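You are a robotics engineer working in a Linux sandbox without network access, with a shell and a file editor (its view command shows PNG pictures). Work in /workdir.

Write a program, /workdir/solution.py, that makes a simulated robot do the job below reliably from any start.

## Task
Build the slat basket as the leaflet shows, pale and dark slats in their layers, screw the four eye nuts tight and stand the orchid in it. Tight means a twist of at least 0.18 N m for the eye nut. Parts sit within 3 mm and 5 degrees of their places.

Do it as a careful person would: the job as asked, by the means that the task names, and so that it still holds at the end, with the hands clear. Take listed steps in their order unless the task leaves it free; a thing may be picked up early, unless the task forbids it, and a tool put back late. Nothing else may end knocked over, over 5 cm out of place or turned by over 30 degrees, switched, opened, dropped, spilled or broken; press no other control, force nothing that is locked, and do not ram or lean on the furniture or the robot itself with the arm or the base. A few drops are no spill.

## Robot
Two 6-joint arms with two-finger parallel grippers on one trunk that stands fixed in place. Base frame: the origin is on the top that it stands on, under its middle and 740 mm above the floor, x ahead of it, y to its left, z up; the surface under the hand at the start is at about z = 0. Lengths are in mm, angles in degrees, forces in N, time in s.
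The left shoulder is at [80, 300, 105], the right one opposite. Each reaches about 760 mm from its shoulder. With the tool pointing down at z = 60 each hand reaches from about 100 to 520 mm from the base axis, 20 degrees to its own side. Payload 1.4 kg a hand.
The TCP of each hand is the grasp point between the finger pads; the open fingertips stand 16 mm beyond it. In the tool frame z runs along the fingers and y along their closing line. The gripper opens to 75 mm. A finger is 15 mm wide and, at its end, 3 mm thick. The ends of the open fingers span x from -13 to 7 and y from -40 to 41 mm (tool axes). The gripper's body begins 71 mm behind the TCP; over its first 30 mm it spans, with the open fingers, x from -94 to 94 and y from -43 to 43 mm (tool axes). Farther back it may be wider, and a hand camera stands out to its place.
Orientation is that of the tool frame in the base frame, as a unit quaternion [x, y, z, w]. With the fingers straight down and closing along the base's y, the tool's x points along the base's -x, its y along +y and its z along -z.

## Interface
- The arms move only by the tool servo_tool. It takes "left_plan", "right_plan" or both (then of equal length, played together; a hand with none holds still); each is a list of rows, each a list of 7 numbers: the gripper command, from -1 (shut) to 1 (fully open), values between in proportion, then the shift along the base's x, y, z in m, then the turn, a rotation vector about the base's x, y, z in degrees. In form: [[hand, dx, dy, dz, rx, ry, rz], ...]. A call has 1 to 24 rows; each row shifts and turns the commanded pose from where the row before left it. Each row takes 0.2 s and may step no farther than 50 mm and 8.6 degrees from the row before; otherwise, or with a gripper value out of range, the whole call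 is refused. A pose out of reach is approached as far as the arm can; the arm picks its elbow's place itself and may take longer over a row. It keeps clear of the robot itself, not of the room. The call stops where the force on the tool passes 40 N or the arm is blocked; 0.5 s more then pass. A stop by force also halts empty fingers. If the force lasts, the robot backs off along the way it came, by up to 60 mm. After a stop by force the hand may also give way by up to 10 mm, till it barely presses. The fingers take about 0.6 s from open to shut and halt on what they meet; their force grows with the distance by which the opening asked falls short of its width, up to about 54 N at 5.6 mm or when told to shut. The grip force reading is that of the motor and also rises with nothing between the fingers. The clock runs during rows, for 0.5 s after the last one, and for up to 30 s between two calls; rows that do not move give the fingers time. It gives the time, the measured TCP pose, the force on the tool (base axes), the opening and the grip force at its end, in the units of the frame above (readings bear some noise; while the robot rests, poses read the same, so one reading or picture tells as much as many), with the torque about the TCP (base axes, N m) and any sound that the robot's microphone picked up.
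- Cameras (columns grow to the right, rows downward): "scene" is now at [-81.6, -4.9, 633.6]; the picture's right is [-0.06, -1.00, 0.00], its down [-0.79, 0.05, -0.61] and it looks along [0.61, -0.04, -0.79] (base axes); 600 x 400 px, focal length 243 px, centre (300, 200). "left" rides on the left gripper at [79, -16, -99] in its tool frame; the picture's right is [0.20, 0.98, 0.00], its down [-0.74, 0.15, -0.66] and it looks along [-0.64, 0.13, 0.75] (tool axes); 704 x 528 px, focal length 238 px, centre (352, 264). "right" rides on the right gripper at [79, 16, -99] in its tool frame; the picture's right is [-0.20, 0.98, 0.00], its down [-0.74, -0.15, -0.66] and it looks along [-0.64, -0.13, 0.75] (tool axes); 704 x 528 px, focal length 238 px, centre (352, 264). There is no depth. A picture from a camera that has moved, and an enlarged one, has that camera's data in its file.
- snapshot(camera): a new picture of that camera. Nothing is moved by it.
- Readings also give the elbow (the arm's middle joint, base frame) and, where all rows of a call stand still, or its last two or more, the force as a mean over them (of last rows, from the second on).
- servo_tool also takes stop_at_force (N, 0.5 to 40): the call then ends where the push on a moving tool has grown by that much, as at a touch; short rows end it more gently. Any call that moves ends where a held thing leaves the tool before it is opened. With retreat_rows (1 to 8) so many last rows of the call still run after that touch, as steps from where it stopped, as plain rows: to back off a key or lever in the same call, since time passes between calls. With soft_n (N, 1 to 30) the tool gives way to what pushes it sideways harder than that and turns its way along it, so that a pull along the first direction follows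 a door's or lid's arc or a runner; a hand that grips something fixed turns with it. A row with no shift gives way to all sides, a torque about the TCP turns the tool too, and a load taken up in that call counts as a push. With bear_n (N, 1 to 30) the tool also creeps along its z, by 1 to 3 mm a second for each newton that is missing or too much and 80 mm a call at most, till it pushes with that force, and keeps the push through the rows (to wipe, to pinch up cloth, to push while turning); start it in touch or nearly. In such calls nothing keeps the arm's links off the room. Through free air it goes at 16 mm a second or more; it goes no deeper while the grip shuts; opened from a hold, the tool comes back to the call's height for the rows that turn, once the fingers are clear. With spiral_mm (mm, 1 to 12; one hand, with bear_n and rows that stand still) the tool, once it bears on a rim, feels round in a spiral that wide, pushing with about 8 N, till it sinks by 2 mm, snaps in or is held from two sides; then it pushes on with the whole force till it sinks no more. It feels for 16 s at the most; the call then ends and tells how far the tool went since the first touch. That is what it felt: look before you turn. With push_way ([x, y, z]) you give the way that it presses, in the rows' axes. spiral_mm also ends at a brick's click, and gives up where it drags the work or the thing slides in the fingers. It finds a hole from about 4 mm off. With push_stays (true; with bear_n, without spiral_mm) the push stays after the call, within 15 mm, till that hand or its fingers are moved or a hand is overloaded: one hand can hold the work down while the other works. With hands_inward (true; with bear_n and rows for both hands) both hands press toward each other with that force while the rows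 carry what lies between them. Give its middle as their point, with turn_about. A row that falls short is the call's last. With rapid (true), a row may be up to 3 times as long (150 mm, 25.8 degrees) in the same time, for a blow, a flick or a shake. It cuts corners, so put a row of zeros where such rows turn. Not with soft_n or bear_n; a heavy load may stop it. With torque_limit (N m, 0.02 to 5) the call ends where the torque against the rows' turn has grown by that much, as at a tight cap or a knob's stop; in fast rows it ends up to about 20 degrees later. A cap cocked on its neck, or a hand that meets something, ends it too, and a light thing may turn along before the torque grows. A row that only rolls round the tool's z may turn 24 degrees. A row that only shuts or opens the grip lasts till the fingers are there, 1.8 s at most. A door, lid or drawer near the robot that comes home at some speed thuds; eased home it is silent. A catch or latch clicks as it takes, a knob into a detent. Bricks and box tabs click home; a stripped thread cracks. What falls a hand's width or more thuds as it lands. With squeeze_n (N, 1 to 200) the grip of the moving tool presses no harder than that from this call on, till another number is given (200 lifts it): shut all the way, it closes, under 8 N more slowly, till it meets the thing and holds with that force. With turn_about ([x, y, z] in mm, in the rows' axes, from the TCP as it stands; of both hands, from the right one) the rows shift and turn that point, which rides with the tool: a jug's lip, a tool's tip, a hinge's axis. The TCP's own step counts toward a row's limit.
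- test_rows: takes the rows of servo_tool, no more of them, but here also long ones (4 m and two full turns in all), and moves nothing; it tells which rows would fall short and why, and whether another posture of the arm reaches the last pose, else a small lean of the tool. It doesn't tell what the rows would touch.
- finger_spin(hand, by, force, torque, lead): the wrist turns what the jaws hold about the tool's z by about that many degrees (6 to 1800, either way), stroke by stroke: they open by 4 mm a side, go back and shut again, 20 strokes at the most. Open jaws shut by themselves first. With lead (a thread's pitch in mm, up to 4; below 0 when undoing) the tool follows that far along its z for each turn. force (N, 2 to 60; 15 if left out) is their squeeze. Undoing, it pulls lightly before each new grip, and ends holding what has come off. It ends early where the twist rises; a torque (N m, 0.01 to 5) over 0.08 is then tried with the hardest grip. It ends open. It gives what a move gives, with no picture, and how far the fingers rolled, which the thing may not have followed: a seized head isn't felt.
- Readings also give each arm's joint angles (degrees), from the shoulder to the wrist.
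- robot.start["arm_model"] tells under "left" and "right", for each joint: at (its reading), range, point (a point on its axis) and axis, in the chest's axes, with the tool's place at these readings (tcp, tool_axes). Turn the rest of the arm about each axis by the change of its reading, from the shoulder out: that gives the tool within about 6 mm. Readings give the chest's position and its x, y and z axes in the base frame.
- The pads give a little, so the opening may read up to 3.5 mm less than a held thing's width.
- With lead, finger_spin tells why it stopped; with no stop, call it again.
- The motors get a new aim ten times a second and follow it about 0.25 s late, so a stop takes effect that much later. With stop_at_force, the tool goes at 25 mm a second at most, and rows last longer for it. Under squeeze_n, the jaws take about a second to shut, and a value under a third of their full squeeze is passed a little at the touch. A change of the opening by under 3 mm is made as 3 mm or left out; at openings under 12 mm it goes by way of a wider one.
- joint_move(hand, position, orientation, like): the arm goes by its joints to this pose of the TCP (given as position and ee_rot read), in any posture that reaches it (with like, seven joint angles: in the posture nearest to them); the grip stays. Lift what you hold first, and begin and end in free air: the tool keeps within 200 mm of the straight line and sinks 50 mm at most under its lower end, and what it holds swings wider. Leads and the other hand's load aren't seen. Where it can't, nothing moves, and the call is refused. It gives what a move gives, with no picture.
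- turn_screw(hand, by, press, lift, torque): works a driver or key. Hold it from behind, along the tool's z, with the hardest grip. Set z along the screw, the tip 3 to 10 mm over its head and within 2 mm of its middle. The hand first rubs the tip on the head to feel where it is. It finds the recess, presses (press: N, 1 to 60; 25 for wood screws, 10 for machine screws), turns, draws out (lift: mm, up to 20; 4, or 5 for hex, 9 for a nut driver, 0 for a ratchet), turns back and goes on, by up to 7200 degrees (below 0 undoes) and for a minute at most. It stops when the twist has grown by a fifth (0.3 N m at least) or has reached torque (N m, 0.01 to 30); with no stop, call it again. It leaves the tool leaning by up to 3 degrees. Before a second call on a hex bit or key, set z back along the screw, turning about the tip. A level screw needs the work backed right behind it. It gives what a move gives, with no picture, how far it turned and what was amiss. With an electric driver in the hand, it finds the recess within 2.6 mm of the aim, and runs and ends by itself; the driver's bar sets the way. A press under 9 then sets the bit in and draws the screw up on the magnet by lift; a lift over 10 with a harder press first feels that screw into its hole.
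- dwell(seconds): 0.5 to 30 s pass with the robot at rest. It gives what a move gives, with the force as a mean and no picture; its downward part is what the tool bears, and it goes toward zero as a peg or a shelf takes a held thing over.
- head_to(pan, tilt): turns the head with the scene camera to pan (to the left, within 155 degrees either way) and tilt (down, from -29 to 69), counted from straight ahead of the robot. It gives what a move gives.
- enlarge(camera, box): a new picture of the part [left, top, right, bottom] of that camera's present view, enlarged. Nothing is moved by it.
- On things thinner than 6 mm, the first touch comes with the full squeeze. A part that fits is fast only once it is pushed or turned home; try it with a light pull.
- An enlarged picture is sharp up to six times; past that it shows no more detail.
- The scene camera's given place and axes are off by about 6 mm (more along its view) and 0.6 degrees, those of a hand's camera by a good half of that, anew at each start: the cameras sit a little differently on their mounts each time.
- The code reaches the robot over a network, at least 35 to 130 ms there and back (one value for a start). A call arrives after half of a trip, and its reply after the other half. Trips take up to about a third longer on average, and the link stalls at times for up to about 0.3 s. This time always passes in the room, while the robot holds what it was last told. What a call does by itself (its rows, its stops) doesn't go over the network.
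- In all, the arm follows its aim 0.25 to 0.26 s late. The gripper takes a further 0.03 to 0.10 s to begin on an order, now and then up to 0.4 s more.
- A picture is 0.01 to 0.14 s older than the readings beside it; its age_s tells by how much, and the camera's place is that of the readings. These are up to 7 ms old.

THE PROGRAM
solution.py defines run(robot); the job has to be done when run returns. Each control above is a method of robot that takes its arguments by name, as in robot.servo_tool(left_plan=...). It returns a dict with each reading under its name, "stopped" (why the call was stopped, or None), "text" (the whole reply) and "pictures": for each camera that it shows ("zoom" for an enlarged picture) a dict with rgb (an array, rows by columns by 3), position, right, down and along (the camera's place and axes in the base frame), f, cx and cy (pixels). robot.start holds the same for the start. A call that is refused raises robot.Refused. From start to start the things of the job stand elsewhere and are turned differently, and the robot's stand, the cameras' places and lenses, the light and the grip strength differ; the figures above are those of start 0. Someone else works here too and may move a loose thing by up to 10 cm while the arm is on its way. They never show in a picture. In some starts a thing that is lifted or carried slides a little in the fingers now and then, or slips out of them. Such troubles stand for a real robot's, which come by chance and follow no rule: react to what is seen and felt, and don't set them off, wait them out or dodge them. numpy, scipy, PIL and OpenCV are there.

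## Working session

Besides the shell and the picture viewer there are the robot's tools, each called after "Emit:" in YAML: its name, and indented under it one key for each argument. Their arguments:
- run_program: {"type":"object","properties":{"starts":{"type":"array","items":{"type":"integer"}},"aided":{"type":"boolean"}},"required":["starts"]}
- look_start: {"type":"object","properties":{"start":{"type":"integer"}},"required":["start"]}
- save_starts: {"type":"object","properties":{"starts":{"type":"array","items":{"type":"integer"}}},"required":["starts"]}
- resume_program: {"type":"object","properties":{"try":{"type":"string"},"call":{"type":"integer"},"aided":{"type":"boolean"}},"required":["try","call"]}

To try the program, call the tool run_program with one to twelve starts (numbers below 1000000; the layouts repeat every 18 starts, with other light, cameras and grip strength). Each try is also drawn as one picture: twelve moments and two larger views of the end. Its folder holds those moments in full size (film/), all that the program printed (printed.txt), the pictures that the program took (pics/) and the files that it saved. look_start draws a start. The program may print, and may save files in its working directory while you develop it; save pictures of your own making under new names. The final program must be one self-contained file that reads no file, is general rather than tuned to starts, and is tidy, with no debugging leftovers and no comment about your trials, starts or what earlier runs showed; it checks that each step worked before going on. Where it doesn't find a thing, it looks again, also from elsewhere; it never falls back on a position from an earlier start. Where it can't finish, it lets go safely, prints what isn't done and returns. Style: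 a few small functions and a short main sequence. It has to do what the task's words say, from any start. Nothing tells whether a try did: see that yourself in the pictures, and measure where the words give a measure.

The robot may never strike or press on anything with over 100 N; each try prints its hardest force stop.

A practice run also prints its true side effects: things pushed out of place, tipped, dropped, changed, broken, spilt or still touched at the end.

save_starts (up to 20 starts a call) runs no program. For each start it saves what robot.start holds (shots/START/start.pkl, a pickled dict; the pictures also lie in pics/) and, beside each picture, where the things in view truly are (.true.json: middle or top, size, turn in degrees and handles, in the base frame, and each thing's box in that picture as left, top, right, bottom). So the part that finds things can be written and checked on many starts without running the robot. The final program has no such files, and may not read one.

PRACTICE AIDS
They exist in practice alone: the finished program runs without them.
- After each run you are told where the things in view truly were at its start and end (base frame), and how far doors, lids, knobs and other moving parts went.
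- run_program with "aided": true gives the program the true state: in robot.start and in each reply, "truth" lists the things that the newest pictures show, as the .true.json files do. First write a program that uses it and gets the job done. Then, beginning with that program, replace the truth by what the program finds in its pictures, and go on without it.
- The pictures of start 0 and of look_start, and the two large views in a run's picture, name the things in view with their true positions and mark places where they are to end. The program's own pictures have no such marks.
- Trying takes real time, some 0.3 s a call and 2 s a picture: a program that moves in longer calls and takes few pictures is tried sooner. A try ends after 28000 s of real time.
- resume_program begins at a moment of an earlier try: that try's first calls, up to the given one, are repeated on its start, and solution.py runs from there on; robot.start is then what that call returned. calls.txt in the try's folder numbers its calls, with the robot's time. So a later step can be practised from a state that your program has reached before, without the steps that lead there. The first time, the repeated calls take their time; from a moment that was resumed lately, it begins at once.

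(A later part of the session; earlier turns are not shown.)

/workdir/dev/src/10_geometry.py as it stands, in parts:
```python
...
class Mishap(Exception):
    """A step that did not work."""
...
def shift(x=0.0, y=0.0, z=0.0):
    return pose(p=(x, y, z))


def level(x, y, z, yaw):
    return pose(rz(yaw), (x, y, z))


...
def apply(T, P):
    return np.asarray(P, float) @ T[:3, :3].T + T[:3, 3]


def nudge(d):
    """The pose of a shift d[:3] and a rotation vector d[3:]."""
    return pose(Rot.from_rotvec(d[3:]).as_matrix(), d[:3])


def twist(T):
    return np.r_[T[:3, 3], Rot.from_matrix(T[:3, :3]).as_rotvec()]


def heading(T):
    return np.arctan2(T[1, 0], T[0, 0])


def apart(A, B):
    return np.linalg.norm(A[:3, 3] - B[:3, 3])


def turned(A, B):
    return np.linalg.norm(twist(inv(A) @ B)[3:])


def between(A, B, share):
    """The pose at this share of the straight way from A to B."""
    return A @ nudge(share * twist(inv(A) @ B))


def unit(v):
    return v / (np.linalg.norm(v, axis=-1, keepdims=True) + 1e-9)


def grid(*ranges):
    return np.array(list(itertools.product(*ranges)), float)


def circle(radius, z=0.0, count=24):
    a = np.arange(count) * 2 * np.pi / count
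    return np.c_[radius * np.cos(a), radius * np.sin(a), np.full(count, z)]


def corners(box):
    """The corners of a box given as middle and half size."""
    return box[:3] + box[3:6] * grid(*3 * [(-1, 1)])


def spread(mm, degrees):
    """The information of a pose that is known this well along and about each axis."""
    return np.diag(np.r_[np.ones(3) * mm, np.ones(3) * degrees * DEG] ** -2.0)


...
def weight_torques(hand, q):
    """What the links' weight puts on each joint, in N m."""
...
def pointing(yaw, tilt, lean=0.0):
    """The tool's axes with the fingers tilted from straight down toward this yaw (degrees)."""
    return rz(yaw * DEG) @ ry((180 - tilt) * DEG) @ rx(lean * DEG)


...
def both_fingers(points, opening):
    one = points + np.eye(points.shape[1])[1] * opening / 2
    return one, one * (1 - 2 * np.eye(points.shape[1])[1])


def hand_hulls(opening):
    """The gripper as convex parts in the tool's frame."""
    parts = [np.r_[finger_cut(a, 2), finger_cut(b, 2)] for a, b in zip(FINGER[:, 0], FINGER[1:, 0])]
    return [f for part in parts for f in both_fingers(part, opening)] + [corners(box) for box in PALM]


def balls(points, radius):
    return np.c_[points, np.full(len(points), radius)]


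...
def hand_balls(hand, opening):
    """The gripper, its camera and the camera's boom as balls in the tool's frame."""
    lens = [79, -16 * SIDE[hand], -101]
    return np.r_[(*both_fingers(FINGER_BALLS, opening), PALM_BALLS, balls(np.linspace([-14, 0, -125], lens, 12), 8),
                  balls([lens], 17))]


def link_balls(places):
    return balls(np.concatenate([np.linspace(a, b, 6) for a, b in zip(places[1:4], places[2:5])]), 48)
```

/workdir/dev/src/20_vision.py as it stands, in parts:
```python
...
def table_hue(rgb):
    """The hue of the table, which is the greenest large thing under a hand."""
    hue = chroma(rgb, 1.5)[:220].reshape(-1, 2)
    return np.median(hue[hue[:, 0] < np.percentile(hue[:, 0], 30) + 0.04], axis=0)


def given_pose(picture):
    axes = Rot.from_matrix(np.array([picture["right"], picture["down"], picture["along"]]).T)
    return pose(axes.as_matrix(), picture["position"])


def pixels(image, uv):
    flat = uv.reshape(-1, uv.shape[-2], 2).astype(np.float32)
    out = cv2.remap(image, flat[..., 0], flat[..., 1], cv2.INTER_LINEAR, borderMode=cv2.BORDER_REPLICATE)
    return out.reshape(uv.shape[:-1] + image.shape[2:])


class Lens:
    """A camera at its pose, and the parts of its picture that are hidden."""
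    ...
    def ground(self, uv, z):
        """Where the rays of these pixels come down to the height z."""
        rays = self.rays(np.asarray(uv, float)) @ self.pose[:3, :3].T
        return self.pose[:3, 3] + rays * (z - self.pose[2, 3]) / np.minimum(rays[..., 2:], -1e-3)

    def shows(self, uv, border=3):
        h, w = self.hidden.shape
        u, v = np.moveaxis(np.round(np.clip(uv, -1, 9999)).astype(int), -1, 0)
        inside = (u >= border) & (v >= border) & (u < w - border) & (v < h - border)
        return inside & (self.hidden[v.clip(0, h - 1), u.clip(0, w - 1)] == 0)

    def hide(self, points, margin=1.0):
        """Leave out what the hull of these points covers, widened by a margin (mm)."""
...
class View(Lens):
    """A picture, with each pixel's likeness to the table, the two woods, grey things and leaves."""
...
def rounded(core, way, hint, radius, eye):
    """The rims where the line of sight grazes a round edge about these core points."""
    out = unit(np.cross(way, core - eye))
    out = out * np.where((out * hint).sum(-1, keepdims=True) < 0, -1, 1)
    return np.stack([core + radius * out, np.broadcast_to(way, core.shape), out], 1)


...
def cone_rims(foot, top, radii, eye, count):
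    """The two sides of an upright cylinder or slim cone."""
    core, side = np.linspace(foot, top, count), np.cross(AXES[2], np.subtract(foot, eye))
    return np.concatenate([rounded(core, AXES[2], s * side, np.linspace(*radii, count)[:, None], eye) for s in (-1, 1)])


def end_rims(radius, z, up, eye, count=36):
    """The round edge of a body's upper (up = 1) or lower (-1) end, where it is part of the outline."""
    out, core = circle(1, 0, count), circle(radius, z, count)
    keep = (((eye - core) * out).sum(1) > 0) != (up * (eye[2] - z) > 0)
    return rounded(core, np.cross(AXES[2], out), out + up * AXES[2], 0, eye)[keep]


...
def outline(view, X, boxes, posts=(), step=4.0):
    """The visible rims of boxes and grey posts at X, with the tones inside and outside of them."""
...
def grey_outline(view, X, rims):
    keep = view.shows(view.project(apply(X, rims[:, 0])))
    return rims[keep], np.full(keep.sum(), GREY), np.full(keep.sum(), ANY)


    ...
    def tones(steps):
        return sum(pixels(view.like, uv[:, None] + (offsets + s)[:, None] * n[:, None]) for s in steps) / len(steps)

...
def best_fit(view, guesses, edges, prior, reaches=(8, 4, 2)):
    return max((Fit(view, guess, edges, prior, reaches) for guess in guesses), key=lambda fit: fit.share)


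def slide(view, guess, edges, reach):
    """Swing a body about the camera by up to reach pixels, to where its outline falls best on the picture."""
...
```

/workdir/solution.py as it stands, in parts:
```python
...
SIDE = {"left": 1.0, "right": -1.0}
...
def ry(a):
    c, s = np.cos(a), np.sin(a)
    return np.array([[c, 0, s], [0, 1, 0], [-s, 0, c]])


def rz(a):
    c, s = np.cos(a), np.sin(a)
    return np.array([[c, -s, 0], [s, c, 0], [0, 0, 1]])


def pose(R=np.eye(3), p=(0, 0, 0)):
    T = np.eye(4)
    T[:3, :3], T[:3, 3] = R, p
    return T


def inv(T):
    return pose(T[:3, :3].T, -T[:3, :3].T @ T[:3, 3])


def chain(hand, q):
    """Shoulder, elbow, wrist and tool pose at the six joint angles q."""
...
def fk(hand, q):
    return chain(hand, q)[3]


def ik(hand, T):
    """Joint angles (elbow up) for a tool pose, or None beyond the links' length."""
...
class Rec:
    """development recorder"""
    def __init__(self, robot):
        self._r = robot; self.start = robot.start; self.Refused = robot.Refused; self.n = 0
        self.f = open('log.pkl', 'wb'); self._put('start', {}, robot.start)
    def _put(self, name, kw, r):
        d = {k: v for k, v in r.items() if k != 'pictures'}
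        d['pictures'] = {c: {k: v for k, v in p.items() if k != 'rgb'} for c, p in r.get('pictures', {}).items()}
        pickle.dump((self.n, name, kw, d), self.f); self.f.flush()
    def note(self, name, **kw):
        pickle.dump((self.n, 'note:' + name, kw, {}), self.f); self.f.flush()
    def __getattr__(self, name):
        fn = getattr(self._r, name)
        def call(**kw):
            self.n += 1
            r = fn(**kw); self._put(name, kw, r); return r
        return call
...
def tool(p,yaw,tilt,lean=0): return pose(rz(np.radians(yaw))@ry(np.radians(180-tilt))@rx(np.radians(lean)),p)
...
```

```bash
cd /workdir/dev/src
cat > 30_things.py <<'E'


# ---------------------------------------------------------------- the things of the job

SLAT = np.array([0, 0, 0, 80.1, 8.85, 7.0])
BOARD_TOP, ROD_PLACE, ROD_TOP, ROD_RADIUS, PITCH_OF_LAYERS = 7.8, 62.0, 128.8, 2.8, 14.0
FLOOR_TOP = BOARD_TOP + 2 * PITCH_OF_LAYERS
RODS = grid((-ROD_PLACE, ROD_PLACE), (-ROD_PLACE, ROD_PLACE), [ROD_TOP])
JIG_BOXES = np.array(
    [[0, 0, BOARD_TOP / 2, 108.1, 108.1, BOARD_TOP / 2, PALE]]
    + [[a * 79.7, b * 63.1, BOARD_TOP + 6, 7, 18.1, 6, PALE] for a in (-1, 1) for b in (-1, 1)]
    + [[a * 63.3, b * 88.2, BOARD_TOP + 6, 23.3, 7, 6, PALE] for a in (-1, 1) for b in (-1, 1)]
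    + [[a * ROD_PLACE, 0, BOARD_TOP + 7, 8.8, 80.2, 7, DARK] for a in (-1, 1)]
    + [[0, b * 27, FLOOR_TOP - 7, 70.5, 6.6, 7, DARK] for b in (-1, 0, 1)])
THREADS = [(rod - [0, 0, 16], rod - [0, 0, 2], ROD_RADIUS) for rod in RODS]
RING, TUBE, COLLAR, COLLAR_TOP, NUT_FOOT = 11.0, 3.0, 9.0, -15.0, -25.0  # heights from the ring's middle
POT_FOOT, POT_RIM, POT_HEIGHT, ORCHID_HEIGHT = 21.0, 26.0, 78.0, 146.0


def nut_distance(P):
    """How far points in an eye nut's frame lie outside of it."""
    x, y, z = np.moveaxis(P, -1, 0)
    ring = np.hypot(np.hypot(x, z) - RING, y) - TUBE
    side = np.hypot(x, y) - COLLAR + np.maximum(z - COLLAR_TOP, 0)
    return np.minimum(ring, np.maximum(side, np.maximum(NUT_FOOT - z, z - COLLAR_TOP - 3.5)))


def nut_edges(view, X):
    eye, out = inv(X)[:3, 3], circle(1, 0, 48)[:, [0, 2, 1]]
    rims = np.concatenate([rounded(RING * out, np.cross(AXES[1], out), s * out, TUBE, eye) for s in (-1, 1)] + [
        cone_rims((0, 0, NUT_FOOT + 1), (0, 0, COLLAR_TOP - 1), (COLLAR, COLLAR), eye, 7),
        end_rims(COLLAR - 0.2, NUT_FOOT + 0.2, -1, eye)])
    beside = rims[:, 0] + 0.7 * rims[:, 2]
    sight = beside[:, None] + np.arange(-30, 31, 1.5)[:, None] * unit(beside - eye)[:, None]
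    return grey_outline(view, X, rims[nut_distance(sight).min(1) > 0.3])


def pot_edges(view, X):
    eye = inv(X)[:3, 3]
    return grey_outline(view, X, np.r_[cone_rims((0, 0, 0), (0, 0, POT_HEIGHT), (POT_FOOT, POT_RIM), eye, 20),
                                       end_rims(POT_FOOT, 0, -1, eye)])


class Kind:
    """A sort of loose thing: its tone, box and outline, its pose at rest, and how it is told from the table.

    inside and outside are points round it at rest; moves (along, across, yaw) are tried from each likely spot."""

    def __init__(self, name, tone, box, edges, rest, inside, outside, moves):
        self.name, self.tone, self.box, self.edges, self.rest = name, tone, np.array(box, float), edges, rest
        self.probes, self.moves = np.r_[inside, outside], moves
        self.votes = np.r_[np.full(len(inside), 1 / len(inside)), np.full(len(outside), -1 / len(outside))]


def slat_kind(name, tone):
    beside = np.r_[grid(range(-60, 61, 24), (-21, 21), [7]), grid((-96, -91, 91, 96), [0], [7])]
    return Kind(name, tone, SLAT, lambda view, X: outline(view, X, np.r_[SLAT, tone][None], step=2.5), shift(z=7),
                grid(np.linspace(-76, 76, 10), (-5, 5), [7]), beside,
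                grid(range(-72, 73, 6), (-4, 0, 4), np.arange(0, 180, 3) * DEG))


SLATS = {PALE: slat_kind("pale slat", PALE), DARK: slat_kind("dark slat", DARK)}
NUT = Kind("eye nut", GREY, [0, 0, -5.5, 14, 9, 19.5], nut_edges, pose(ry(-102 * DEG) @ rz(90 * DEG), (0, 0, 5.3)),
           np.r_[circle(RING, 5.3, 10), grid((16, 22), (-4, 4), [9])],
           np.r_[circle(2.5, 4, 4), circle(21, 4, 12)[2:-1], grid([34], (-6, 6), [9]), grid([24], (-19, 19), [9])],
           grid(range(-15, 16, 3), range(-6, 7, 3), np.arange(0, 360, 10) * DEG))
ORCHID = Kind("orchid", GREY, [0, 0, ORCHID_HEIGHT / 2, 36, 36, ORCHID_HEIGHT / 2], pot_edges, pose(),
              np.concatenate([circle(17, z, 6) for z in (4, 25, 45, 65)]),
              np.concatenate([circle(r, z, 12) for r, z in ((29, 0), (36, 0), (35, 40))]),
              grid(range(-60, 61, 3), range(-60, 61, 3), [0]))


class Thing:
    def __init__(self, kind, T, score=1.0):
        self.kind, self.pose, self.score, self.failures = kind, T, score, 0

    def covers(self, point, margin):
        return (np.abs(apply(inv(self.pose), point) - self.kind.box[:3]) < self.kind.box[3:] + margin).all()

    def clashes(self, other):
        line = np.linspace(-1, 1, 9)[:, None] * AXES[0] * (other.kind.box[3] - 5) + other.kind.box[:3]
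        return any(self.covers(point, 3) for point in apply(other.pose, line))


def likely_spots(view, tone, centre, radius, cell=3.0):
    """Places on the table where this tone stands out from its surroundings, the clearest first."""
    steps = np.arange(-radius, radius + 1, cell)
    P = np.dstack([*np.meshgrid(centre[0] + steps, centre[1] + steps), np.full((len(steps),) * 2, 7.0)])
    uv = view.spots(P)
    shown = view.shows(uv) & (np.linalg.norm(P - view.pose[:3, 3], axis=-1) < 2.4 * view.pose[2, 3])
    like = np.where(shown, pixels(view.tones[tone], uv), 0).astype(np.float32)
    peak = cv2.GaussianBlur(like, (0, 0), 7 / cell) - cv2.GaussianBlur(like, (0, 0), 35 / cell)
    tops = (peak > 0.25) & (peak == cv2.dilate(peak, np.ones((11, 11))))
    return P[tops][np.argsort(-peak[tops])]


def rough_pose(view, kind, spot):
    """The resting pose near this spot that agrees best with the picture's tones, and how well."""
    along, across, yaw = kind.moves.T[..., None]
    flat = spot[0] + 1j * spot[1] + np.exp(1j * yaw) * (kind.probes[:, 0] + along + 1j * (kind.probes[:, 1] + across))
    uv = view.spots(np.dstack([flat.real, flat.imag, np.broadcast_to(kind.probes[:, 2], flat.shape)]))
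    scores = np.where(view.shows(uv), pixels(view.tones[kind.tone], uv), 0.4) @ kind.votes
    along, across, yaw = kind.moves[scores.argmax()]
    return level(spot[0], spot[1], 0, yaw) @ shift(along, across) @ kind.rest, scores.max()


def resting(T, mm=8.0, degrees=8.0):
    """The information, in a thing's own frame, that it rests on the table near the pose T."""
    axes = np.kron(np.eye(2), T[:3, :3])
    return axes.T @ spread([mm, mm, 1.2], [0.3, 0.3, degrees]) @ axes


def sightings(view, kind, centre, radius):
    """The things of one kind that a view shows on the table round this centre."""
    found = []
    for spot in likely_spots(view, kind.tone, centre, radius)[:40]:
        if any(thing.covers(spot, 12) for thing in found):
            continue
        guess, score = rough_pose(view, kind, spot)
        if score > 0.45:
            reach = np.clip(4 * view.f / apart(view.pose, guess), 3, 16)
            fit = Fit(view, guess, kind.edges, resting(guess), (reach, reach, max(reach / 2, 2), 2))
            if fit.share > 0.5:
                found.append(Thing(kind, fit.pose, score * fit.share))
    return found
E
cat > 40_arm.py <<'E'


# ---------------------------------------------------------------- an arm

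APEX = np.array([6.0, 1.5, TIP])  # the fingertip's corner that the hand's camera sees foremost
JOINT_ERRORS = np.r_[np.zeros(6), 0, 0.08, 0.08, 0.55, 1.5, 0, 0, 0, 0, 0.15, 0, 0]
JOINT_DOUBT = np.r_[np.full(6, 4.0), 0.01, 0.06, 0.1, 0.3, 0.6, 0.01, 0.01, 0.1, 0.01, 0.2, 0.1, 0.05]
JOINT_PLAY = np.array([0.15, 0.06, 0.06, 0.08, 0.1, 0.1]) * DEG
STICTION = np.array([0.45, 0.55, -0.65, 0.65, 0.55, 0.55]) * DEG


class Arm:
    """One arm. Its motors' readings are off by offsets, sag and play, which are learnt from pictures.

    Methods take and give true poses; aim is the pose, as the motors read it, that they were last sent to."""

    def __init__(self, robot, hand):
        self.robot, self.hand, self.reply = robot, hand, robot.start
        self.picture = robot.start["pictures"][hand]
        self.tint, self.mount = table_hue(self.picture["rgb"]), inv(self.read()) @ given_pose(self.picture)
        self.errors = np.r_[JOINT_ERRORS, np.zeros(6)]
        self.expected = self.errors.copy()
        self.certainty = np.diag(np.r_[JOINT_DOUBT ** -2.0, np.diag(spread([2.5, 2.5, 5], 0.35))])
        self.aim, self.opening, self.held, self.mask_margin = self.read(), OPEN, None, 7.0

    def value(self, name):
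        return np.array(self.reply[f"{self.hand}_{name}"], float)

    def read(self):
        return pose(Rot.from_quat(self.value("ee_rot")).as_matrix(), self.value("position"))

    def error_terms(self, q):
        load = weight_torques(self.hand, q + DEG * self.errors[:6])
        return DEG * np.c_[np.eye(6), np.diag(load), np.diag(np.tanh(load / 0.05))]

    def true_joints(self, q):
        return q + self.error_terms(q) @ self.errors[:18]

    def motor_joints(self, true):
        q = true - DEG * self.errors[:6]
        for _ in range(2):
            q = q + true - self.true_joints(q)
        return q

    def joints(self):
        return self.true_joints(ik(self.hand, self.read()))

    def where(self):
        return fk(self.hand, self.joints())

    def lens_in_hand(self):
        return self.mount @ nudge(self.errors[18:])

    def leeway(self, q):
        return min(leeway(q), leeway(q - DEG * self.errors[:6]))

    def lens(self, T, opening):
        """What the hand's camera would see from this tool pose."""
        lens = Lens(self.picture, T @ self.lens_in_hand())
        for hull in hand_hulls(opening):
            lens.hide(apply(T, hull))
        return lens

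    def zoom_box(self, T, points, margin):
        """The part of the picture that holds these points, with a margin in pixels."""
        h, w = self.picture["rgb"].shape[:2]
        uv = Lens(self.picture, T @ self.lens_in_hand()).spots(points).clip(0, [w, h])
        low, high = uv.min(0) - margin, uv.max(0) + margin
        size = np.array([4, 3]) * int(np.clip(max((high - low) / [4, 3]), w / 24 + 1, w / 4))
        corner = np.clip((low + high - size) / 2, 0, [w, h] - size).astype(int)
        return [*corner.tolist(), *(corner + size).tolist()]

    def shoot(self, box=None):
        if box is None:
            return self.robot.snapshot(camera=self.hand)["pictures"][self.hand]
        return self.robot.enlarge(camera=self.hand, box=box)["pictures"]["zoom"]

    def look(self, points=None, margin=12):
        """A view from the hand's camera, enlarged to these points if any are given, with the hand left out."""
        T = self.where()
        view = View(self.shoot(None if points is None else self.zoom_box(T, points, margin)),
                    T @ self.lens_in_hand(), self.tint)
        for hull in hand_hulls(self.value("width")):
            view.hide(apply(T, hull), self.mask_margin)
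        DEV.view(self, view)  #DBG
        return view

    def play(self, joints, **options):
        """Send the motors through these joint angles, one row each. Gives the reason of a stop, if any."""
        rows, grip = [], float(np.clip(2 * self.opening / OPEN - 1, -1, 1))
        for T in (fk(self.hand, q) for q in joints):
            step = np.round(T[:3, 3] - self.aim[:3, 3], 1)
            turn = np.round(Rot.from_matrix(T[:3, :3] @ self.aim[:3, :3].T).as_rotvec(degrees=True), 2)
            self.aim = pose(Rot.from_rotvec(turn * DEG).as_matrix() @ self.aim[:3, :3], self.aim[:3, 3] + step)
            rows.append([grip, *(step / 1000).tolist(), *turn.tolist()])
        for first in range(0, len(rows), 24):
            self.reply = self.robot.servo_tool(**{self.hand + "_plan": rows[first:first + 24]}, **options)
            if self.reply["stopped"]:
                self.aim = self.read()
                say("stop", self.hand, self.reply["stopped"])  #DBG
                return self.reply["stopped"]
        return None

    def paced(self, waypoints, steps):
        """Motor joint angles along true waypoints, the tool going so many mm a row (and turning to match)."""
        joints = np.array([ik(self.hand, self.aim)] + [self.motor_joints(q) for q in waypoints])
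        poses = [fk(self.hand, q) for q in joints]
        rows = [max(apart(A, B), 300 * turned(A, B), 150 * np.abs(a - b).max()) / step + 1e-6
                for A, B, a, b, step in zip(poses, poses[1:], joints, joints[1:], np.resize(steps, len(waypoints)))]
        clock = np.r_[0, np.cumsum(rows)]
        ticks = np.linspace(0, clock[-1], int(clock[-1]) + 2)[1:]
        return list(np.array([np.interp(ticks, clock, column) for column in joints.T]).T)

    def follow(self, waypoints, steps, **options):
        joints = self.paced(waypoints, steps)
        stop = self.play(joints + joints[-1:], **options)
        if stop:
            raise Mishap(f"the {self.hand} arm was stopped: {stop}")

    def line_to(self, T):
        start = fk(self.hand, self.true_joints(ik(self.hand, self.aim)))
        return [ik(self.hand, between(start, T, share)) for share in np.linspace(0, 1, 9)[1:]]

    def straight(self, T, step=10.0, **options):
        self.follow(self.line_to(T), step, **options)

    def set_jaws(self, opening, **options):
        self.opening = opening
        self.play([ik(self.hand, self.aim)] * 3, **options)
        return float(self.value("width"))

    def settle(self, T, within=0.5, tries=4):
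        """Come to rest right at T: shake the joints free of their friction, and make up for what is still off."""
        goal = self.motor_joints(ik(self.hand, T))
        shakes = [goal + 1.4 * (-1) ** k * (1 - 0.062 * k) * STICTION for k in range(15)]
        for _ in range(tries):
            if self.play(self.paced([ik(self.hand, T)], 8.0) + shakes + [goal]):
                raise Mishap(f"the {self.hand} arm was stopped as it settled")
            off = twist(inv(T) @ self.where())
            self.aim = between(self.aim, self.read(), 0.7)
            say("  settle", off[:3], off[3:] / DEG)  #DBG
            if np.linalg.norm(off * [1, 1, 1, 30, 60, 60]) < within:
                break


# ---------------------------------------------------------------- calibration

def twists_of(places, axes, B):
    """The motions, in the frame B, of a unit turn about each of these axes, as columns."""
    places, axes = apply(inv(B), places), axes @ B[:3, :3]
    return np.c_[np.cross(places, axes), axes].T


def pose_doubt(arm, q, B):
    """The covariance, in the frame B, that the joints' play gives to what the hand's camera sees."""
    J = twists_of(*chain(arm.hand, q)[:2], B) * JOINT_PLAY
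    return J @ J.T + np.linalg.inv(spread(0.25, 0.04))


class Calibration:
    """Finds the arms' errors and the jig's pose that agree best with all sightings of the jig."""

    def __init__(self, arms):
        self.arms, self.sights, self.jig = arms, [], None

    def add(self, arm, fit, rounds=2):
        if self.jig is None:
            self.jig = level(*fit.pose[:2, 3], 0, heading(fit.pose))
        doubt = np.linalg.inv(fit.gained + spread(30, 10)) + pose_doubt(arm, arm.joints(), fit.pose)
        self.sights.append((arm, ik(arm.hand, arm.read()), fit.seen, np.linalg.inv(doubt)))
        for _ in range(rounds):
            self.improve()

    def residual(self, arm, q, seen):
        """How far the jig should lie from where it was seen, and how that changes with the arm's errors."""
        places, axes, T = chain(arm.hand, arm.true_joints(q))
        camera = T @ arm.lens_in_hand()
        turns = twists_of(np.tile(camera[:3, 3], (3, 1)), camera[:3, :3].T, self.jig)
        J = np.c_[twists_of(places, axes, self.jig) @ arm.error_terms(q), np.r_[turns[3:], np.zeros((3, 3))], turns]
        return twist(inv(camera @ seen) @ self.jig), -J

    def improve(self):
        own = {arm: slice(3 + 24 * k, 27 + 24 * k) for k, arm in enumerate(self.arms)}
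        H, g = 1e-9 * np.eye(51), np.zeros(51)
        for arm in self.arms:
            H[own[arm], own[arm]], g[own[arm]] = arm.certainty, arm.certainty @ (arm.expected - arm.errors)
        for arm, q, seen, weight in self.sights:
            J = np.c_[np.eye(6)[:, [0, 1, 5]], np.zeros((6, 48))]
            miss, J[:, own[arm]] = self.residual(arm, q, seen)
            weight = weight / np.sqrt(1 + miss @ weight @ miss / 30) if len(self.sights) > 8 else weight
            H, g = H + J.T @ weight @ J, g - J.T @ weight @ miss
        step = np.linalg.solve(H, g)
        self.jig = self.jig @ level(step[0], step[1], 0, step[2])
        for arm in self.arms:
            arm.errors = arm.errors + step[own[arm]]


def fingertips(arm):
    return np.concatenate(both_fingers(APEX[None], arm.value("width")))


def apex_pixel(bright, expected, way):
    """The foremost point of the dark finger that points this way near the expected pixel."""
    uv = np.dstack(np.meshgrid(np.arange(bright.shape[1]), np.arange(bright.shape[0])))
    near, ahead = np.linalg.norm(uv - expected, axis=-1) < 0.13 * bright.shape[1], (uv - expected) @ way
    finger, behind = np.percentile(bright[near & (ahead < 0)], 4), np.median(bright[near])
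    _, labels, stats, _ = cv2.connectedComponentsWithStats((near & (bright < 0.6 * finger + 0.4 * behind)).astype(np.uint8))
    dark = labels == 1 + stats[1:, cv2.CC_STAT_AREA].argmax()
    tip = uv[dark & (ahead > ahead[dark].max() - 2.5)].mean(0)
    return tip + way * (ahead[dark].max() - (tip - expected) @ way + 0.5)


def learn_fingertips(arm, pictures):
    """Correct the camera's place on the hand by the fingertips, the one thing that is dark in all these pictures."""
    bright = cv2.GaussianBlur(np.sort([p["rgb"].max(-1) for p in pictures], axis=0)[-2].astype(np.float32), (0, 0), 1)
    tips = fingertips(arm)

    def spots(error, points=tips):
        return Lens(pictures[0], arm.mount @ nudge(error)).spots(points)

    error = arm.errors[18:]
    ways = unit(spots(error) - spots(error, tips * [0, 1.1, 0]))
    found = np.array([apex_pixel(bright, spot, way) for spot, way in zip(spots(error), ways)])
    DEV.tips(arm, bright, found)  #DBG
    J = np.array([(spots(error + 1e-4 * e) - spots(error)).ravel() / 1e-4 for e in np.eye(6)]).T
    miss, noise = (found - spots(error)).ravel() + J @ error, 0.6 * pictures[0]["f"] / 800
    weight = np.linalg.inv(noise ** 2 * np.eye(4) + 0.3 ** 2 * J[:, :3] @ J[:, :3].T)
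    certainty = arm.certainty[18:, 18:] + J.T @ weight @ J
    estimate = np.linalg.solve(certainty, J.T @ weight @ miss)
    if (miss - J @ estimate) @ weight @ miss < 40:
        arm.expected[18:], arm.certainty[18:, 18:], arm.mask_margin = estimate, certainty, 1.5
    say("tips", arm.hand, error[:3], estimate[:3], (miss - J @ estimate) @ weight @ miss)  #DBG
E
cat > 50_site.py <<'E'


# ---------------------------------------------------------------- the bench and what is on it

CELL, MAP_CORNER, MAP_SIZE = 4.0, np.array([-160.0, -1000.0]), (270, 500)
MAP = np.dstack([*np.meshgrid(*(c + CELL * np.arange(n) for c, n in zip(MAP_CORNER, MAP_SIZE)), indexing="ij"),
                 np.zeros(MAP_SIZE)])
WALL_WAYS = circle(1, 0, 120)[np.r_[-37:-22, -7:8], :2]  # the walls stand behind the bench and to its right
HEAD_POST = (shift(-80, 0, 300), np.array([0, 0, 300.0]), 55.0)


def solid(T, box, radius=0.0):
    """An obstacle: a box in the frame T, with its corners rounded."""
    return T @ shift(*box[:3]), np.maximum(np.array(box[3:6]) - radius, 0), radius


def distances(solids, P):
    """The distance from each point to the nearest of the solids."""
    frames, halves, radii = (np.array(column) for column in zip(*solids))
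    out = np.abs((P - frames[:, None, :3, 3]) @ frames[:, :3, :3]) - halves[:, None]
    return (np.linalg.norm(np.maximum(out, 0), axis=-1) + np.minimum(out.max(-1), 0) - radii[:, None]).min(0)


def large_parts(mask, least):
    """The mask without its specks and its parts under this area (mm^2)."""
    opened = cv2.morphologyEx(mask.astype(np.uint8), cv2.MORPH_OPEN, np.ones((3, 3), np.uint8))
    _, labels, stats, _ = cv2.connectedComponentsWithStats(opened)
    return (labels > 0) & (stats[labels, cv2.CC_STAT_AREA] * CELL ** 2 > least)


class Site:
    """The arms, the jig with what is built in it, the loose things and the fixed obstacles."""

    def __init__(self, robot):
        self.arms = [Arm(robot, hand) for hand in SIDE]
        self.calibration = Calibration(self.arms)
        self.things, self.built = [], []
        self.bare, self.seen = np.zeros(MAP_SIZE, bool), np.zeros(MAP_SIZE, bool)
        self.flat, self.room = np.zeros(MAP_SIZE, bool), np.full(MAP_SIZE, 999.0, np.float32)
        self.feet = np.any([np.linalg.norm(MAP[..., :2] - foot[:2], axis=-1) < 115 for foot in FOOT.values()], 0)
        self.walls = np.full(len(WALL_WAYS), 9999.0)
        self.dice = np.random.default_rng(0)

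    @property
    def jig(self):
        return self.calibration.jig

    @property
    def builder(self):
        """The arm that is nearer to the jig."""
        return min(self.arms, key=lambda arm: np.linalg.norm(FOOT[arm.hand] - self.jig[:3, 3]))

    def other(self, arm):
        return self.arms[arm is self.arms[0]]

    def jig_boxes(self):
        """The jig, the basket's base and the slats laid so far, in the jig's frame."""
        laid = [np.r_[T[:3, 3], np.abs(T[:3, :3]) @ SLAT[3:], kind.tone] for kind, T in self.built if kind.tone != GREY]
        return np.vstack([JIG_BOXES, *laid])

    def jig_edges(self, view, X):
        return outline(view, X, self.jig_boxes(), THREADS)

    def jig_solids(self):
        rods = [solid(self.jig, [x, y, z / 2, 3, 3, z / 2], 3) for x, y, z in RODS]
        others = [solid(self.jig @ T, kind.box) for kind, T in self.built if kind.tone == GREY]
        return [solid(self.jig, box) for box in self.jig_boxes()] + rods + others

    def arm_balls(self, arm):
        places, _, T = chain(arm.hand, arm.joints())
        hand = balls(apply(T, [[-35, 0, -90], [-20, 0, -25], [60, 0, -100], [-44, 0, -150]]), 68)
        return np.r_[link_balls(places), hand, balls([FOOT[arm.hand] - [0, 0, 55]], 75)]

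    def obstacles(self, arm, but=None):
        out = [HEAD_POST, solid(shift(*FOOT[arm.hand]), [-20, 0, -95, 0, 0, 0], 55)]
        out += [(shift(*ball[:3]), np.zeros(3), ball[3]) for ball in self.arm_balls(self.other(arm))]
        out += [solid(t.pose, t.kind.box, 30 * (t.kind is ORCHID)) for t in self.things if t is not but]
        return out + (self.jig_solids() if self.jig is not None else [])

    def room_at(self, P):
        """The distance from points to the walls and to the tall things that stand on the bench."""
        cells = (P[None, :, 1::-1] - MAP_CORNER[::-1]) / CELL
        return np.minimum(pixels(self.room, cells)[0], (self.walls - P[:, :2] @ WALL_WAYS.T).min(1))

    def clearance(self, arm, q, opening, solids, load=None):
        """The least distance from the arm at these joint angles, with a load (kind, pose in hand), to anything."""
        places, _, T = chain(arm.hand, q)
        hand, links = hand_balls(arm.hand, opening), link_balls(places)[3:]
        own = np.r_[np.c_[apply(T, hand[:, :3]), hand[:, 3]], links]
        over_table = 4 * (own[:, 2] - own[:, 3]).min()
        if load:
            box = load[0].box
            skin = box[:3] + grid(*(np.linspace(-half, half, 2 + int(half / 4)) for half in box[3:]))
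            own = np.r_[own, balls(apply(T @ load[1], skin), 0)]
        middle = apply(T, [-20, 0, -50])
        near = [s for s in solids if np.linalg.norm(s[0][:3, 3] - middle) < 190 + np.linalg.norm(s[1]) + s[2]]
        to_solids = min((distances(near or solids[:1], own[:, :3]) - own[:, 3]).min(),
                        (distances(solids, links[:, :3]) - links[:, 3]).min())
        return min(over_table, to_solids, (self.room_at(own[:, :3]) - own[:, 3]).min())

    def hide_robot(self, view, arm):
        for ball in self.arm_balls(self.other(arm)):
            if apply(inv(view.pose), ball[:3])[2] > 70:
                view.hide(corners(np.r_[ball[:3], np.full(3, 0.8 * ball[3])]))
        for foot in FOOT.values():
            view.hide(corners(np.array([foot[0], foot[1], 0, 48, 110, 4])))

    def hide_jig(self, view):
        for T, half, radius in self.jig_solids():
            view.hide(apply(T, corners(np.r_[0, 0, 0, half + radius])), 2)

    def chart(self, view):
        """Note where a view shows the bench bare or flat, and with that how far off the walls are at the least."""
        uv = view.spots(MAP)
        shown = view.shows(uv) & (np.linalg.norm(MAP - view.pose[:3, 3], axis=-1) < 2.8 * view.pose[2, 3])
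        like = pixels(view.like, uv)
        self.seen |= shown
        self.bare |= shown & (like[..., TABLE] > 0.7)
        self.flat |= shown & (like[..., :GREY].sum(-1) > 0.7)
        bench = large_parts(self.bare, 12000) | self.feet
        self.walls = (MAP[bench][:, :2] @ WALL_WAYS.T).max(0)

    def chart_tall_things(self):
        bench = np.argwhere(large_parts(self.bare, 12000))[:, ::-1].astype(np.int32)
        within = cv2.fillConvexPoly(np.zeros(MAP_SIZE, np.uint8), cv2.convexHull(bench), 1) > 0
        tall = large_parts(within & self.seen & ~self.flat & ~self.feet & (MAP[..., 0] > 150), 2500)
        self.room = CELL * (cv2.distanceTransform((~tall).astype(np.uint8), cv2.DIST_L2, 5)
                            - cv2.distanceTransform(tall.astype(np.uint8), cv2.DIST_L2, 5))


# ---------------------------------------------------------------- getting about

def posture(arm, azimuth, lift, tilt):
    """Joint angles that hold the hand as high as it goes with this lean of the upper arm and tilt of the tool."""
    return DEG * np.array([-SIDE[arm.hand] * azimuth, lift, 99 - tilt - lift, 81, 90, 0])


def azimuth_of(arm, point):
    return np.arctan2(*(point - FOOT[arm.hand])[1::-1]) / DEG


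def check_route(site, arm, stations, solids, ends):
    """Close waypoints along the stations and their clearances, or None where the way gets too tight."""
    legs = [np.linspace(a, b, int(np.abs((b - a) * [450, 450, 450, 280, 220, 130]).max() / 14) + 2)[1:]
            for a, b in zip(stations, stations[1:])]
    waypoints, gaps = np.concatenate(legs), {}
    for k in site.dice.permutation(len(waypoints)):
        gaps[k] = site.clearance(arm, waypoints[k], arm.value("width"), solids, arm.held)
        T = fk(arm.hand, waypoints[k])
        if gaps[k] < min(22, *(gap - 1.5 + 0.12 * apart(T, end) for gap, end in ends)):
            return None
    return waypoints, np.array([gaps[k] for k in range(len(waypoints))])


def detours(site, arm, start, goal):
    """Lists of stations from start to goal, roughly the shortest first."""
    def raised(q, share):
        return q + share * np.r_[0, (posture(arm, 0, -10, 22) - q)[1:4], 0, 0]

    yield [start, goal]
    for a, b in sorted(grid(*2 * [(0, 0.15, 0.3, 0.6, 1)]).tolist(), key=sum)[1:]:
        yield [start, raised(start, a), raised(goal, b), goal]
    for _ in range(150):
        a, b = (raised(q, site.dice.uniform(0, 0.4)) + site.dice.normal(0, 7 * DEG, 6) for q in (start, goal))
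        if min(arm.leeway(a), arm.leeway(b)) > 1:
            yield [start, a, raised(a, 0.8), raised(b, 0.8), b, goal]


def travel(site, arm, goal):
    """Take the arm to these joint angles, clear of everything and the slower the nearer things are."""
    start, solids = arm.joints(), site.obstacles(arm)
    ends = [(site.clearance(arm, q, arm.value("width"), solids, arm.held), fk(arm.hand, q)) for q in (start, goal)]
    for stations in detours(site, arm, start, goal):
        route = check_route(site, arm, stations, solids, ends)
        if route:
            gaps = np.pad(route[1], 3, "edge")
            return arm.follow(route[0], np.clip([0.6 * gaps[k:k + 7].min() for k in range(len(route[0]))], 6, 36))
    raise Mishap(f"no clear way was found for the {arm.hand} arm")


def park(site, arm):
    goal = posture(arm, 0, -15, 20)
    if np.abs(arm.joints() - goal).max() > 4 * DEG:
        travel(site, arm, goal)
E
cat > 60_survey.py <<'E'


# ---------------------------------------------------------------- looking round

JIG_HULL = np.r_[corners(JIG_BOXES[0]), RODS]


def rise(site, arm):
    """Leave the start pose upward and back, before anything is known of the bench."""
    azimuth = azimuth_of(arm, chain(arm.hand, arm.joints())[0][4])
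    arm.straight(shift(z=20) @ arm.where())
    for goal in (posture(arm, azimuth, 10, 22), posture(arm, azimuth, -15, 20), posture(arm, 0, -15, 20)):
        arm.follow(np.linspace(arm.joints(), goal, 8)[1:], 25)


def board_guesses(view):
    """Poses of the jig from the large wooden patches of a view, allowing for a camera that is some degrees off."""
    uv = view.spots(MAP)
    shown = view.shows(uv) & (np.linalg.norm(MAP - view.pose[:3, 3], axis=-1) < 2.8 * view.pose[2, 3])
    wood = cv2.blur((shown * pixels(view.tones[PALE] + view.tones[DARK], uv)).astype(np.float32), (5, 5)) > 0.6
    patches = cv2.morphologyEx(wood.astype(np.uint8), cv2.MORPH_OPEN, cv2.getStructuringElement(cv2.MORPH_ELLIPSE, (19, 19)))
    for contour in cv2.findContours(patches, cv2.RETR_EXTERNAL, cv2.CHAIN_APPROX_SIMPLE)[0]:
        middle, size, angle = cv2.minAreaRect(MAP[contour[:, 0, 1], contour[:, 0, 0], :2].astype(np.float32))
        if 140 < min(size) and max(size) < 360:
            for quarter, turn, far in grid((0, 90), (-6, 0, 6), (0.9, 1, 1.1)):
                X = inv(view.pose) @ level(*middle, 0, ((angle + quarter + 90) % 180 - 90 + turn) * DEG)
                yield view.pose @ pose(X[:3, :3], far * X[:3, 3])


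def find_jig(site, arm):
    """Look round till the jig shows, and take the arm's first bearing from it."""
    for azimuth, lift, tilt in ((25, -5, 22), (50, 5, 26), (5, -5, 22), (35, 12, 32), (65, 5, 26), (25, -15, 14)):
        travel(site, arm, posture(arm, -SIDE[arm.hand] * azimuth, lift, tilt))
        view = arm.look()
        site.hide_robot(view, arm)
        guesses = [slide(view, guess, site.jig_edges, 14) for guess in board_guesses(view)]
        if not guesses:
            continue
        fit = best_fit(view, guesses, site.jig_edges, spread(20, 6), (8, 8, 5, 4, 2))
        say("find_jig", arm.hand, azimuth, fit.share, fit.count, fit.pose[:3, 3])  #DBG
        if fit.share > 0.5:
            if site.jig is not None and np.cos(heading(fit.pose) - heading(site.jig)) < 0:
                fit.pose = fit.pose @ level(0, 0, 0, np.pi)
            view = arm.look(apply(fit.pose, JIG_HULL))
            fit = Fit(view, fit.pose, site.jig_edges, spread(10, 4), (6, 4, 3, 2))
            if fit.share > 0.55:
                return site.calibration.add(arm, fit, rounds=5)
    raise Mishap(f"the {arm.hand} hand's camera did not find the jig")


def calibration_postures(site, arm, count):
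    """Postures that differ widely, stay near the shoulder and well above the bench, and show the jig."""
    azimuth, solids, options = azimuth_of(arm, site.jig[:3, 3]), site.obstacles(arm), []
    marks = apply(site.jig, grid(*2 * [(-100, -50, 0, 50, 100)], [10]))
    for _ in range(1500):
        swing, r, z, yaw, tilt, lean = site.dice.uniform([-25, 200, 190, -80, 5, -25], [25, 370, 300, 80, 45, 25])
        swing = np.clip(azimuth + swing, *sorted(-SIDE[arm.hand] * np.array([-12, 70])))
        T = shift(*FOOT[arm.hand][:2]) @ level(0, 0, 0, swing * DEG) @ pose(pointing(yaw, tilt, lean), (r, 0, z))
        q = ik(arm.hand, T)
        if len(options) < 60 and arm.leeway(q) > 3 and q[1] > -18 * DEG:
            lens = arm.lens(T, OPEN)
            if lens.shows(lens.spots(marks), 25).mean() > 0.7 and site.clearance(arm, q, OPEN, solids) > 45:
                options.append(q)
    chosen = [arm.joints()]
    for _ in range(count if options else 0):
        chosen.append(max(options, key=lambda q: min(np.linalg.norm((q - c) * [1, 2, 2, 2, 1.5, 1]) for c in chosen)))
    return chosen[1:]


def calibrate(site, arm):
    """Learn the arm's errors from views of the jig, and its camera's place from the fingertips."""
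    box, tip_pictures, good = arm.zoom_box(pose(), fingertips(arm), 36), [], 0
    for q in calibration_postures(site, arm, 9):
        travel(site, arm, q)
        tip_pictures.append(arm.shoot(box))
        view = arm.look(apply(site.jig, JIG_HULL), 35 if good < 4 else 12)
        guess = slide(view, site.jig, site.jig_edges, 40 if good < 4 else 16)
        fit = Fit(view, guess, site.jig_edges, spread(10, 4), (12, 10, 8, 5, 3, 2))
        say("  cal", arm.hand, round(fit.share, 2), fit.count, twist(inv(site.jig) @ fit.pose) / [1, 1, 1, DEG, DEG, DEG])  #DBG
        if fit.share > 0.55:
            site.calibration.add(arm, fit, rounds=3)
            good += 1
    if good < 4:
        raise Mishap(f"the {arm.hand} hand's camera saw too little of the jig")
    learn_fingertips(arm, tip_pictures)
    for _ in range(3):
        site.calibration.improve()


def sweep(site, arm, stagger):
    """Views of the bench from near and from high postures, swinging only as far as it is known to be clear."""
    views, (h, w) = [], arm.picture["rgb"].shape[:2]
    far_part = np.array([[0.24 * w, 0.06 * h], [0.76 * w, 0.58 * h]])
    outward = SIDE[arm.hand] * np.array([0, 25, 50, 75, 100, -25, -50, -72]) + stagger
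    for k, azimuth in enumerate(outward):
        for lift, tilt, part in ((-15, 13, None), (8, 30, far_part))[k % 2 * (k < 5):]:
            q = posture(arm, azimuth, lift, tilt)
            if k == 0 or site.clearance(arm, q, OPEN, site.obstacles(arm)) > 20:
                travel(site, arm, q)
                points = None if part is None else arm.lens(arm.where(), OPEN).ground(part, 0)
                views.append(arm.look(points, 0))
                site.hide_robot(views[-1], arm)
                site.hide_jig(views[-1])
                site.chart(views[-1])
    return views


def merged(things):
    """The things without those that clash with one that was seen better."""
    kept = []
    for thing in sorted(things, key=lambda t: -t.score):
        if not any(other.clashes(thing) or thing.clashes(other) for other in kept):
            kept.append(thing)
    return kept


def survey(site, stagger=0):
    """Look over the whole bench with both hands, and list the loose things anew."""
    views = []
    for arm in site.arms:
        park(site, site.other(arm))
        views += sweep(site, arm, stagger)
    DEV.keep("views", views)  #DBG
    take_stock(site, views)


def take_stock(site, views):
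    found = [thing for view in views for kind in (*SLATS.values(), NUT, ORCHID)
             for thing in sightings(view, kind, view.pose[:2, 3], 700)]
    site.things = merged([t for t in found if (site.walls - WALL_WAYS @ t.pose[:2, 3]).min() > 0])
    site.seen[:] = False
    for view in views:
        for thing in site.things:
            view.hide(apply(thing.pose, corners(thing.kind.box)), 8)
        site.chart(view)
    site.chart_tall_things()
E
cat > ../devlib.py <<'E'


import pickle, time as _time, os, traceback
np.set_printoptions(precision=2, suppress=True, linewidth=200)
class Dev:
    """development recorder"""
    n = 0; pics = 0; t = 0.0; f = None
    def wrap(self, robot):
        self._r = robot; self.start = robot.start; self.Refused = robot.Refused
        self.f = open('log.pkl', 'wb'); self.put('start', {}, robot.start); self.out = open('say.txt', 'w'); self.t0 = _time.time()
        return self
    def put(self, name, kw, r):
        d = {k: v for k, v in r.items() if k != 'pictures'}
        d['pictures'] = {c: {k: v for k, v in p.items() if k != 'rgb'} for c, p in r.get('pictures', {}).items()}
        self.t = r.get('time', self.t)
        if self.f: pickle.dump((self.n, name, kw, d), self.f); self.f.flush()
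    def view(self, arm, view):
        view.n = self.n
        self.put('note:view', dict(hand=arm.hand, pose=view.pose, tool=arm.where(), tint=arm.tint, width=float(arm.value('width')), margin=arm.mask_margin), {})
    def note(self, name, **kw): self.put('note:' + name, kw, {})
    def tips(self, arm, bright, found):
        im = np.repeat(np.clip(bright, 0, 255)[..., None], 3, 2).astype(np.uint8)
        for p in found: cv2.circle(im, tuple(np.round(p).astype(int).tolist()), 2, (0, 0, 255), -1)
        cv2.imwrite(f'tips_{arm.hand}.jpg', im)
    def keep(self, name, views): self.note(name, ns=[v.n for v in views], hidden=[np.packbits(v.hidden) for v in views])
    def save(self, site, tag):
        def thing(t): return (t.kind.name, t.pose, t.score, t.failures)
        d = {k: v for k, v in site.__dict__.items() if k not in ('arms', 'calibration', 'things', 'built', 'dice')}
        d['things'] = [thing(t) for t in site.things]; d['built'] = [(k.name, T) for k, T in site.built]
        d['arms'] = [{k: (v if k != 'held' or v is None else (v[0].name, v[1])) for k, v in a.__dict__.items() if k != 'robot'} for a in site.arms]
        for a in d['arms']: a['reply'] = {k: v for k, v in a['reply'].items() if k != 'pictures'}; a['picture'] = dict(a['picture'], rgb=a['picture']['rgb'].shape)
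        d['jig'] = site.jig; d['sights'] = [(a.hand, *r) for a, *r in site.calibration.sights]
        import gzip; pickle.dump(d, gzip.open(f'state_{tag}_{self.n}.pkl', 'wb', 1)); say('saved', tag, self.n)
    def load(self, robot, path):
        import gzip; d = pickle.load(gzip.open(path, 'rb')); kinds = {k.name: k for k in (*SLATS.values(), NUT, ORCHID)}
        site = Site.__new__(Site); site.arms = []
        for a in d.pop('arms'):
            arm = Arm.__new__(Arm); arm.__dict__.update(a); arm.robot = robot; arm.picture['rgb'] = np.zeros(arm.picture['rgb'], np.uint8); site.arms.append(arm)
            if arm.held: arm.held = (kinds[arm.held[0]], arm.held[1])
        by = {a.hand: a for a in site.arms}
        site.calibration = Calibration(site.arms); site.calibration.jig = d.pop('jig'); site.calibration.sights = [(by[h], *r) for h, *r in d.pop('sights')]
        site.things = []
        for k, T, s, f in d.pop('things'): site.things.append(Thing(kinds[k], T, s)); site.things[-1].failures = f
        site.built = [(kinds[k], T) for k, T in d.pop('built')]; site.dice = np.random.default_rng(1); site.__dict__.update(d)
        return site
    def __getattr__(self, name):
        if name.startswith('_') or name == 'out': raise AttributeError(name)
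        fn = getattr(self._r, name)
        def call(**kw):
            self.n += 1
            r = fn(**kw); self.put(name, kw, r); return r
        return call
DEV = Dev()
def say(*a):
    s = ' '.join(str(round(float(x), 2)) if isinstance(x, (float, np.floating)) else str(x) for x in a)
    if hasattr(DEV, 'out'): print(f'[{DEV.n} {DEV.t:.0f}s {_time.time() - DEV.t0:.0f}r]', s, file=DEV.out, flush=True)
    else: print(s)
E
cat > ../mk.py <<'E'
"""mk.py [main.py | --final | --lib]: build solution.py"""
import sys,glob,re,os
here=os.path.dirname(os.path.abspath(__file__))
def source(with_main=True):
    return ''.join(open(f).read() for f in sorted(glob.glob(here+'/src/*.py')) if with_main or 'main' not in f)
def lib(): return source(False)+open(here+'/devlib.py').read()
if __name__=='__main__':
    a=sys.argv[1] if len(sys.argv)>1 else ''
    if a=='--final': s=''.join(l for l in source().splitlines(True) if not l.rstrip().endswith('#DBG'))
    else: s=source()+open(here+'/devlib.py').read()+(open(a).read() if a else '')
    compile(s,'solution.py','exec');open('/workdir/solution.py','w').write(s);print(len(s.splitlines()),'lines')
E
cat > ../m1.py <<'E'
def run(robot):
    robot = DEV.wrap(robot); site = Site(robot)
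    try:
        for arm in site.arms: rise(site, arm)
        for arm in site.arms:
            park(site, site.other(arm)); find_jig(site, arm); calibrate(site, arm)
        for arm in site.arms: say(arm.hand, arm.errors)
        say(site.jig[:2, 3], heading(site.jig) / DEG)
        survey(site)
        for arm in site.arms: park(site, arm)
        DEV.save(site, 'survey')
        print([sum(t.kind is k for t in site.things) for k in (*SLATS.values(), NUT, ORCHID)])
    except Exception:
        say(traceback.format_exc()); print(traceback.format_exc()[-300:])
E
cd ..; python3 mk.py m1.py
```

```text
1180 lines
```

Emit:
run_program:
  starts: [0]

```text
start 0: the program ran to its end; ended at 171 s after 128 calls; force stops 0; side effects: none; picture: runs/010_start0/film.png
truly, at the start (base frame, mm): pale slat middle [278.0, 14.0, 7.0], turned 4.0 degrees; pale slat middle [362.0, 109.0, 7.0], turned -6.0 degrees; pale slat middle [331.0, 155.0, 7.0], turned 2.0 degrees; pale slat middle [302.0, 203.0, 7.0], turned 179.0 degrees; dark slat middle [182.0, -151.0, 7.0], turned -82.0 degrees; dark slat middle [311.0, -293.0, 7.0], turned -9.0 degrees; dark slat middle [298.0, -364.0, 7.0], turned -5.0 degrees; dark slat middle [266.0, -424.0, 7.0], turned -5.0 degrees; pale slat middle [270.0, 254.0, 7.0], turned 10.0 degrees; pale slat middle [363.0, 314.0, 7.0], turned -3.0 degrees; pale slat middle [426.0, 399.0, 7.0], turned 1.0 degrees; pale slat middle [511.0, 158.0, 7.0], turned -101.0 degrees; dark slat middle [262.0, -506.0, 7.0], turned 178.0 degrees; dark slat middle [472.0, -551.0, 7.0], turned 10.0 degrees; basket orchid middle [612.0, -359.0, 72.0], turned -1.0 degrees; eye nut middle [539.0, -442.0, 7.0], turned 162.0 degrees
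truly, at the end (base frame, mm): pale slat middle [278.0, 14.0, 7.0], turned 4.0 degrees; pale slat middle [362.0, 109.0, 7.0], turned -6.0 degrees; pale slat middle [331.0, 155.0, 7.0], turned 2.0 degrees; pale slat middle [302.0, 203.0, 7.0], turned 179.0 degrees; dark slat middle [182.0, -151.0, 7.0], turned -82.0 degrees; dark slat middle [311.0, -293.0, 7.0], turned -9.0 degrees; dark slat middle [298.0, -364.0, 7.0], turned -5.0 degrees; dark slat middle [266.0, -424.0, 7.0], turned -5.0 degrees; pale slat middle [270.0, 254.0, 7.0], turned 10.0 degrees; pale slat middle [363.0, 314.0, 7.0], turned -3.0 degrees; pale slat middle [426.0, 399.0, 7.0], turned 1.0 degrees; pale slat middle [511.0, 158.0, 7.0], turned -101.0 degrees; dark slat middle [262.0, -506.0, 7.0], turned 178.0 degrees; dark slat middle [472.0, -551.0, 7.0], turned 10.0 degrees; basket orchid middle [612.0, -359.0, 72.0], turned -1.0 degrees; eye nut middle [539.0, -442.0, 7.0], turned 162.0 degrees
[8, 8, 4, 2]
```

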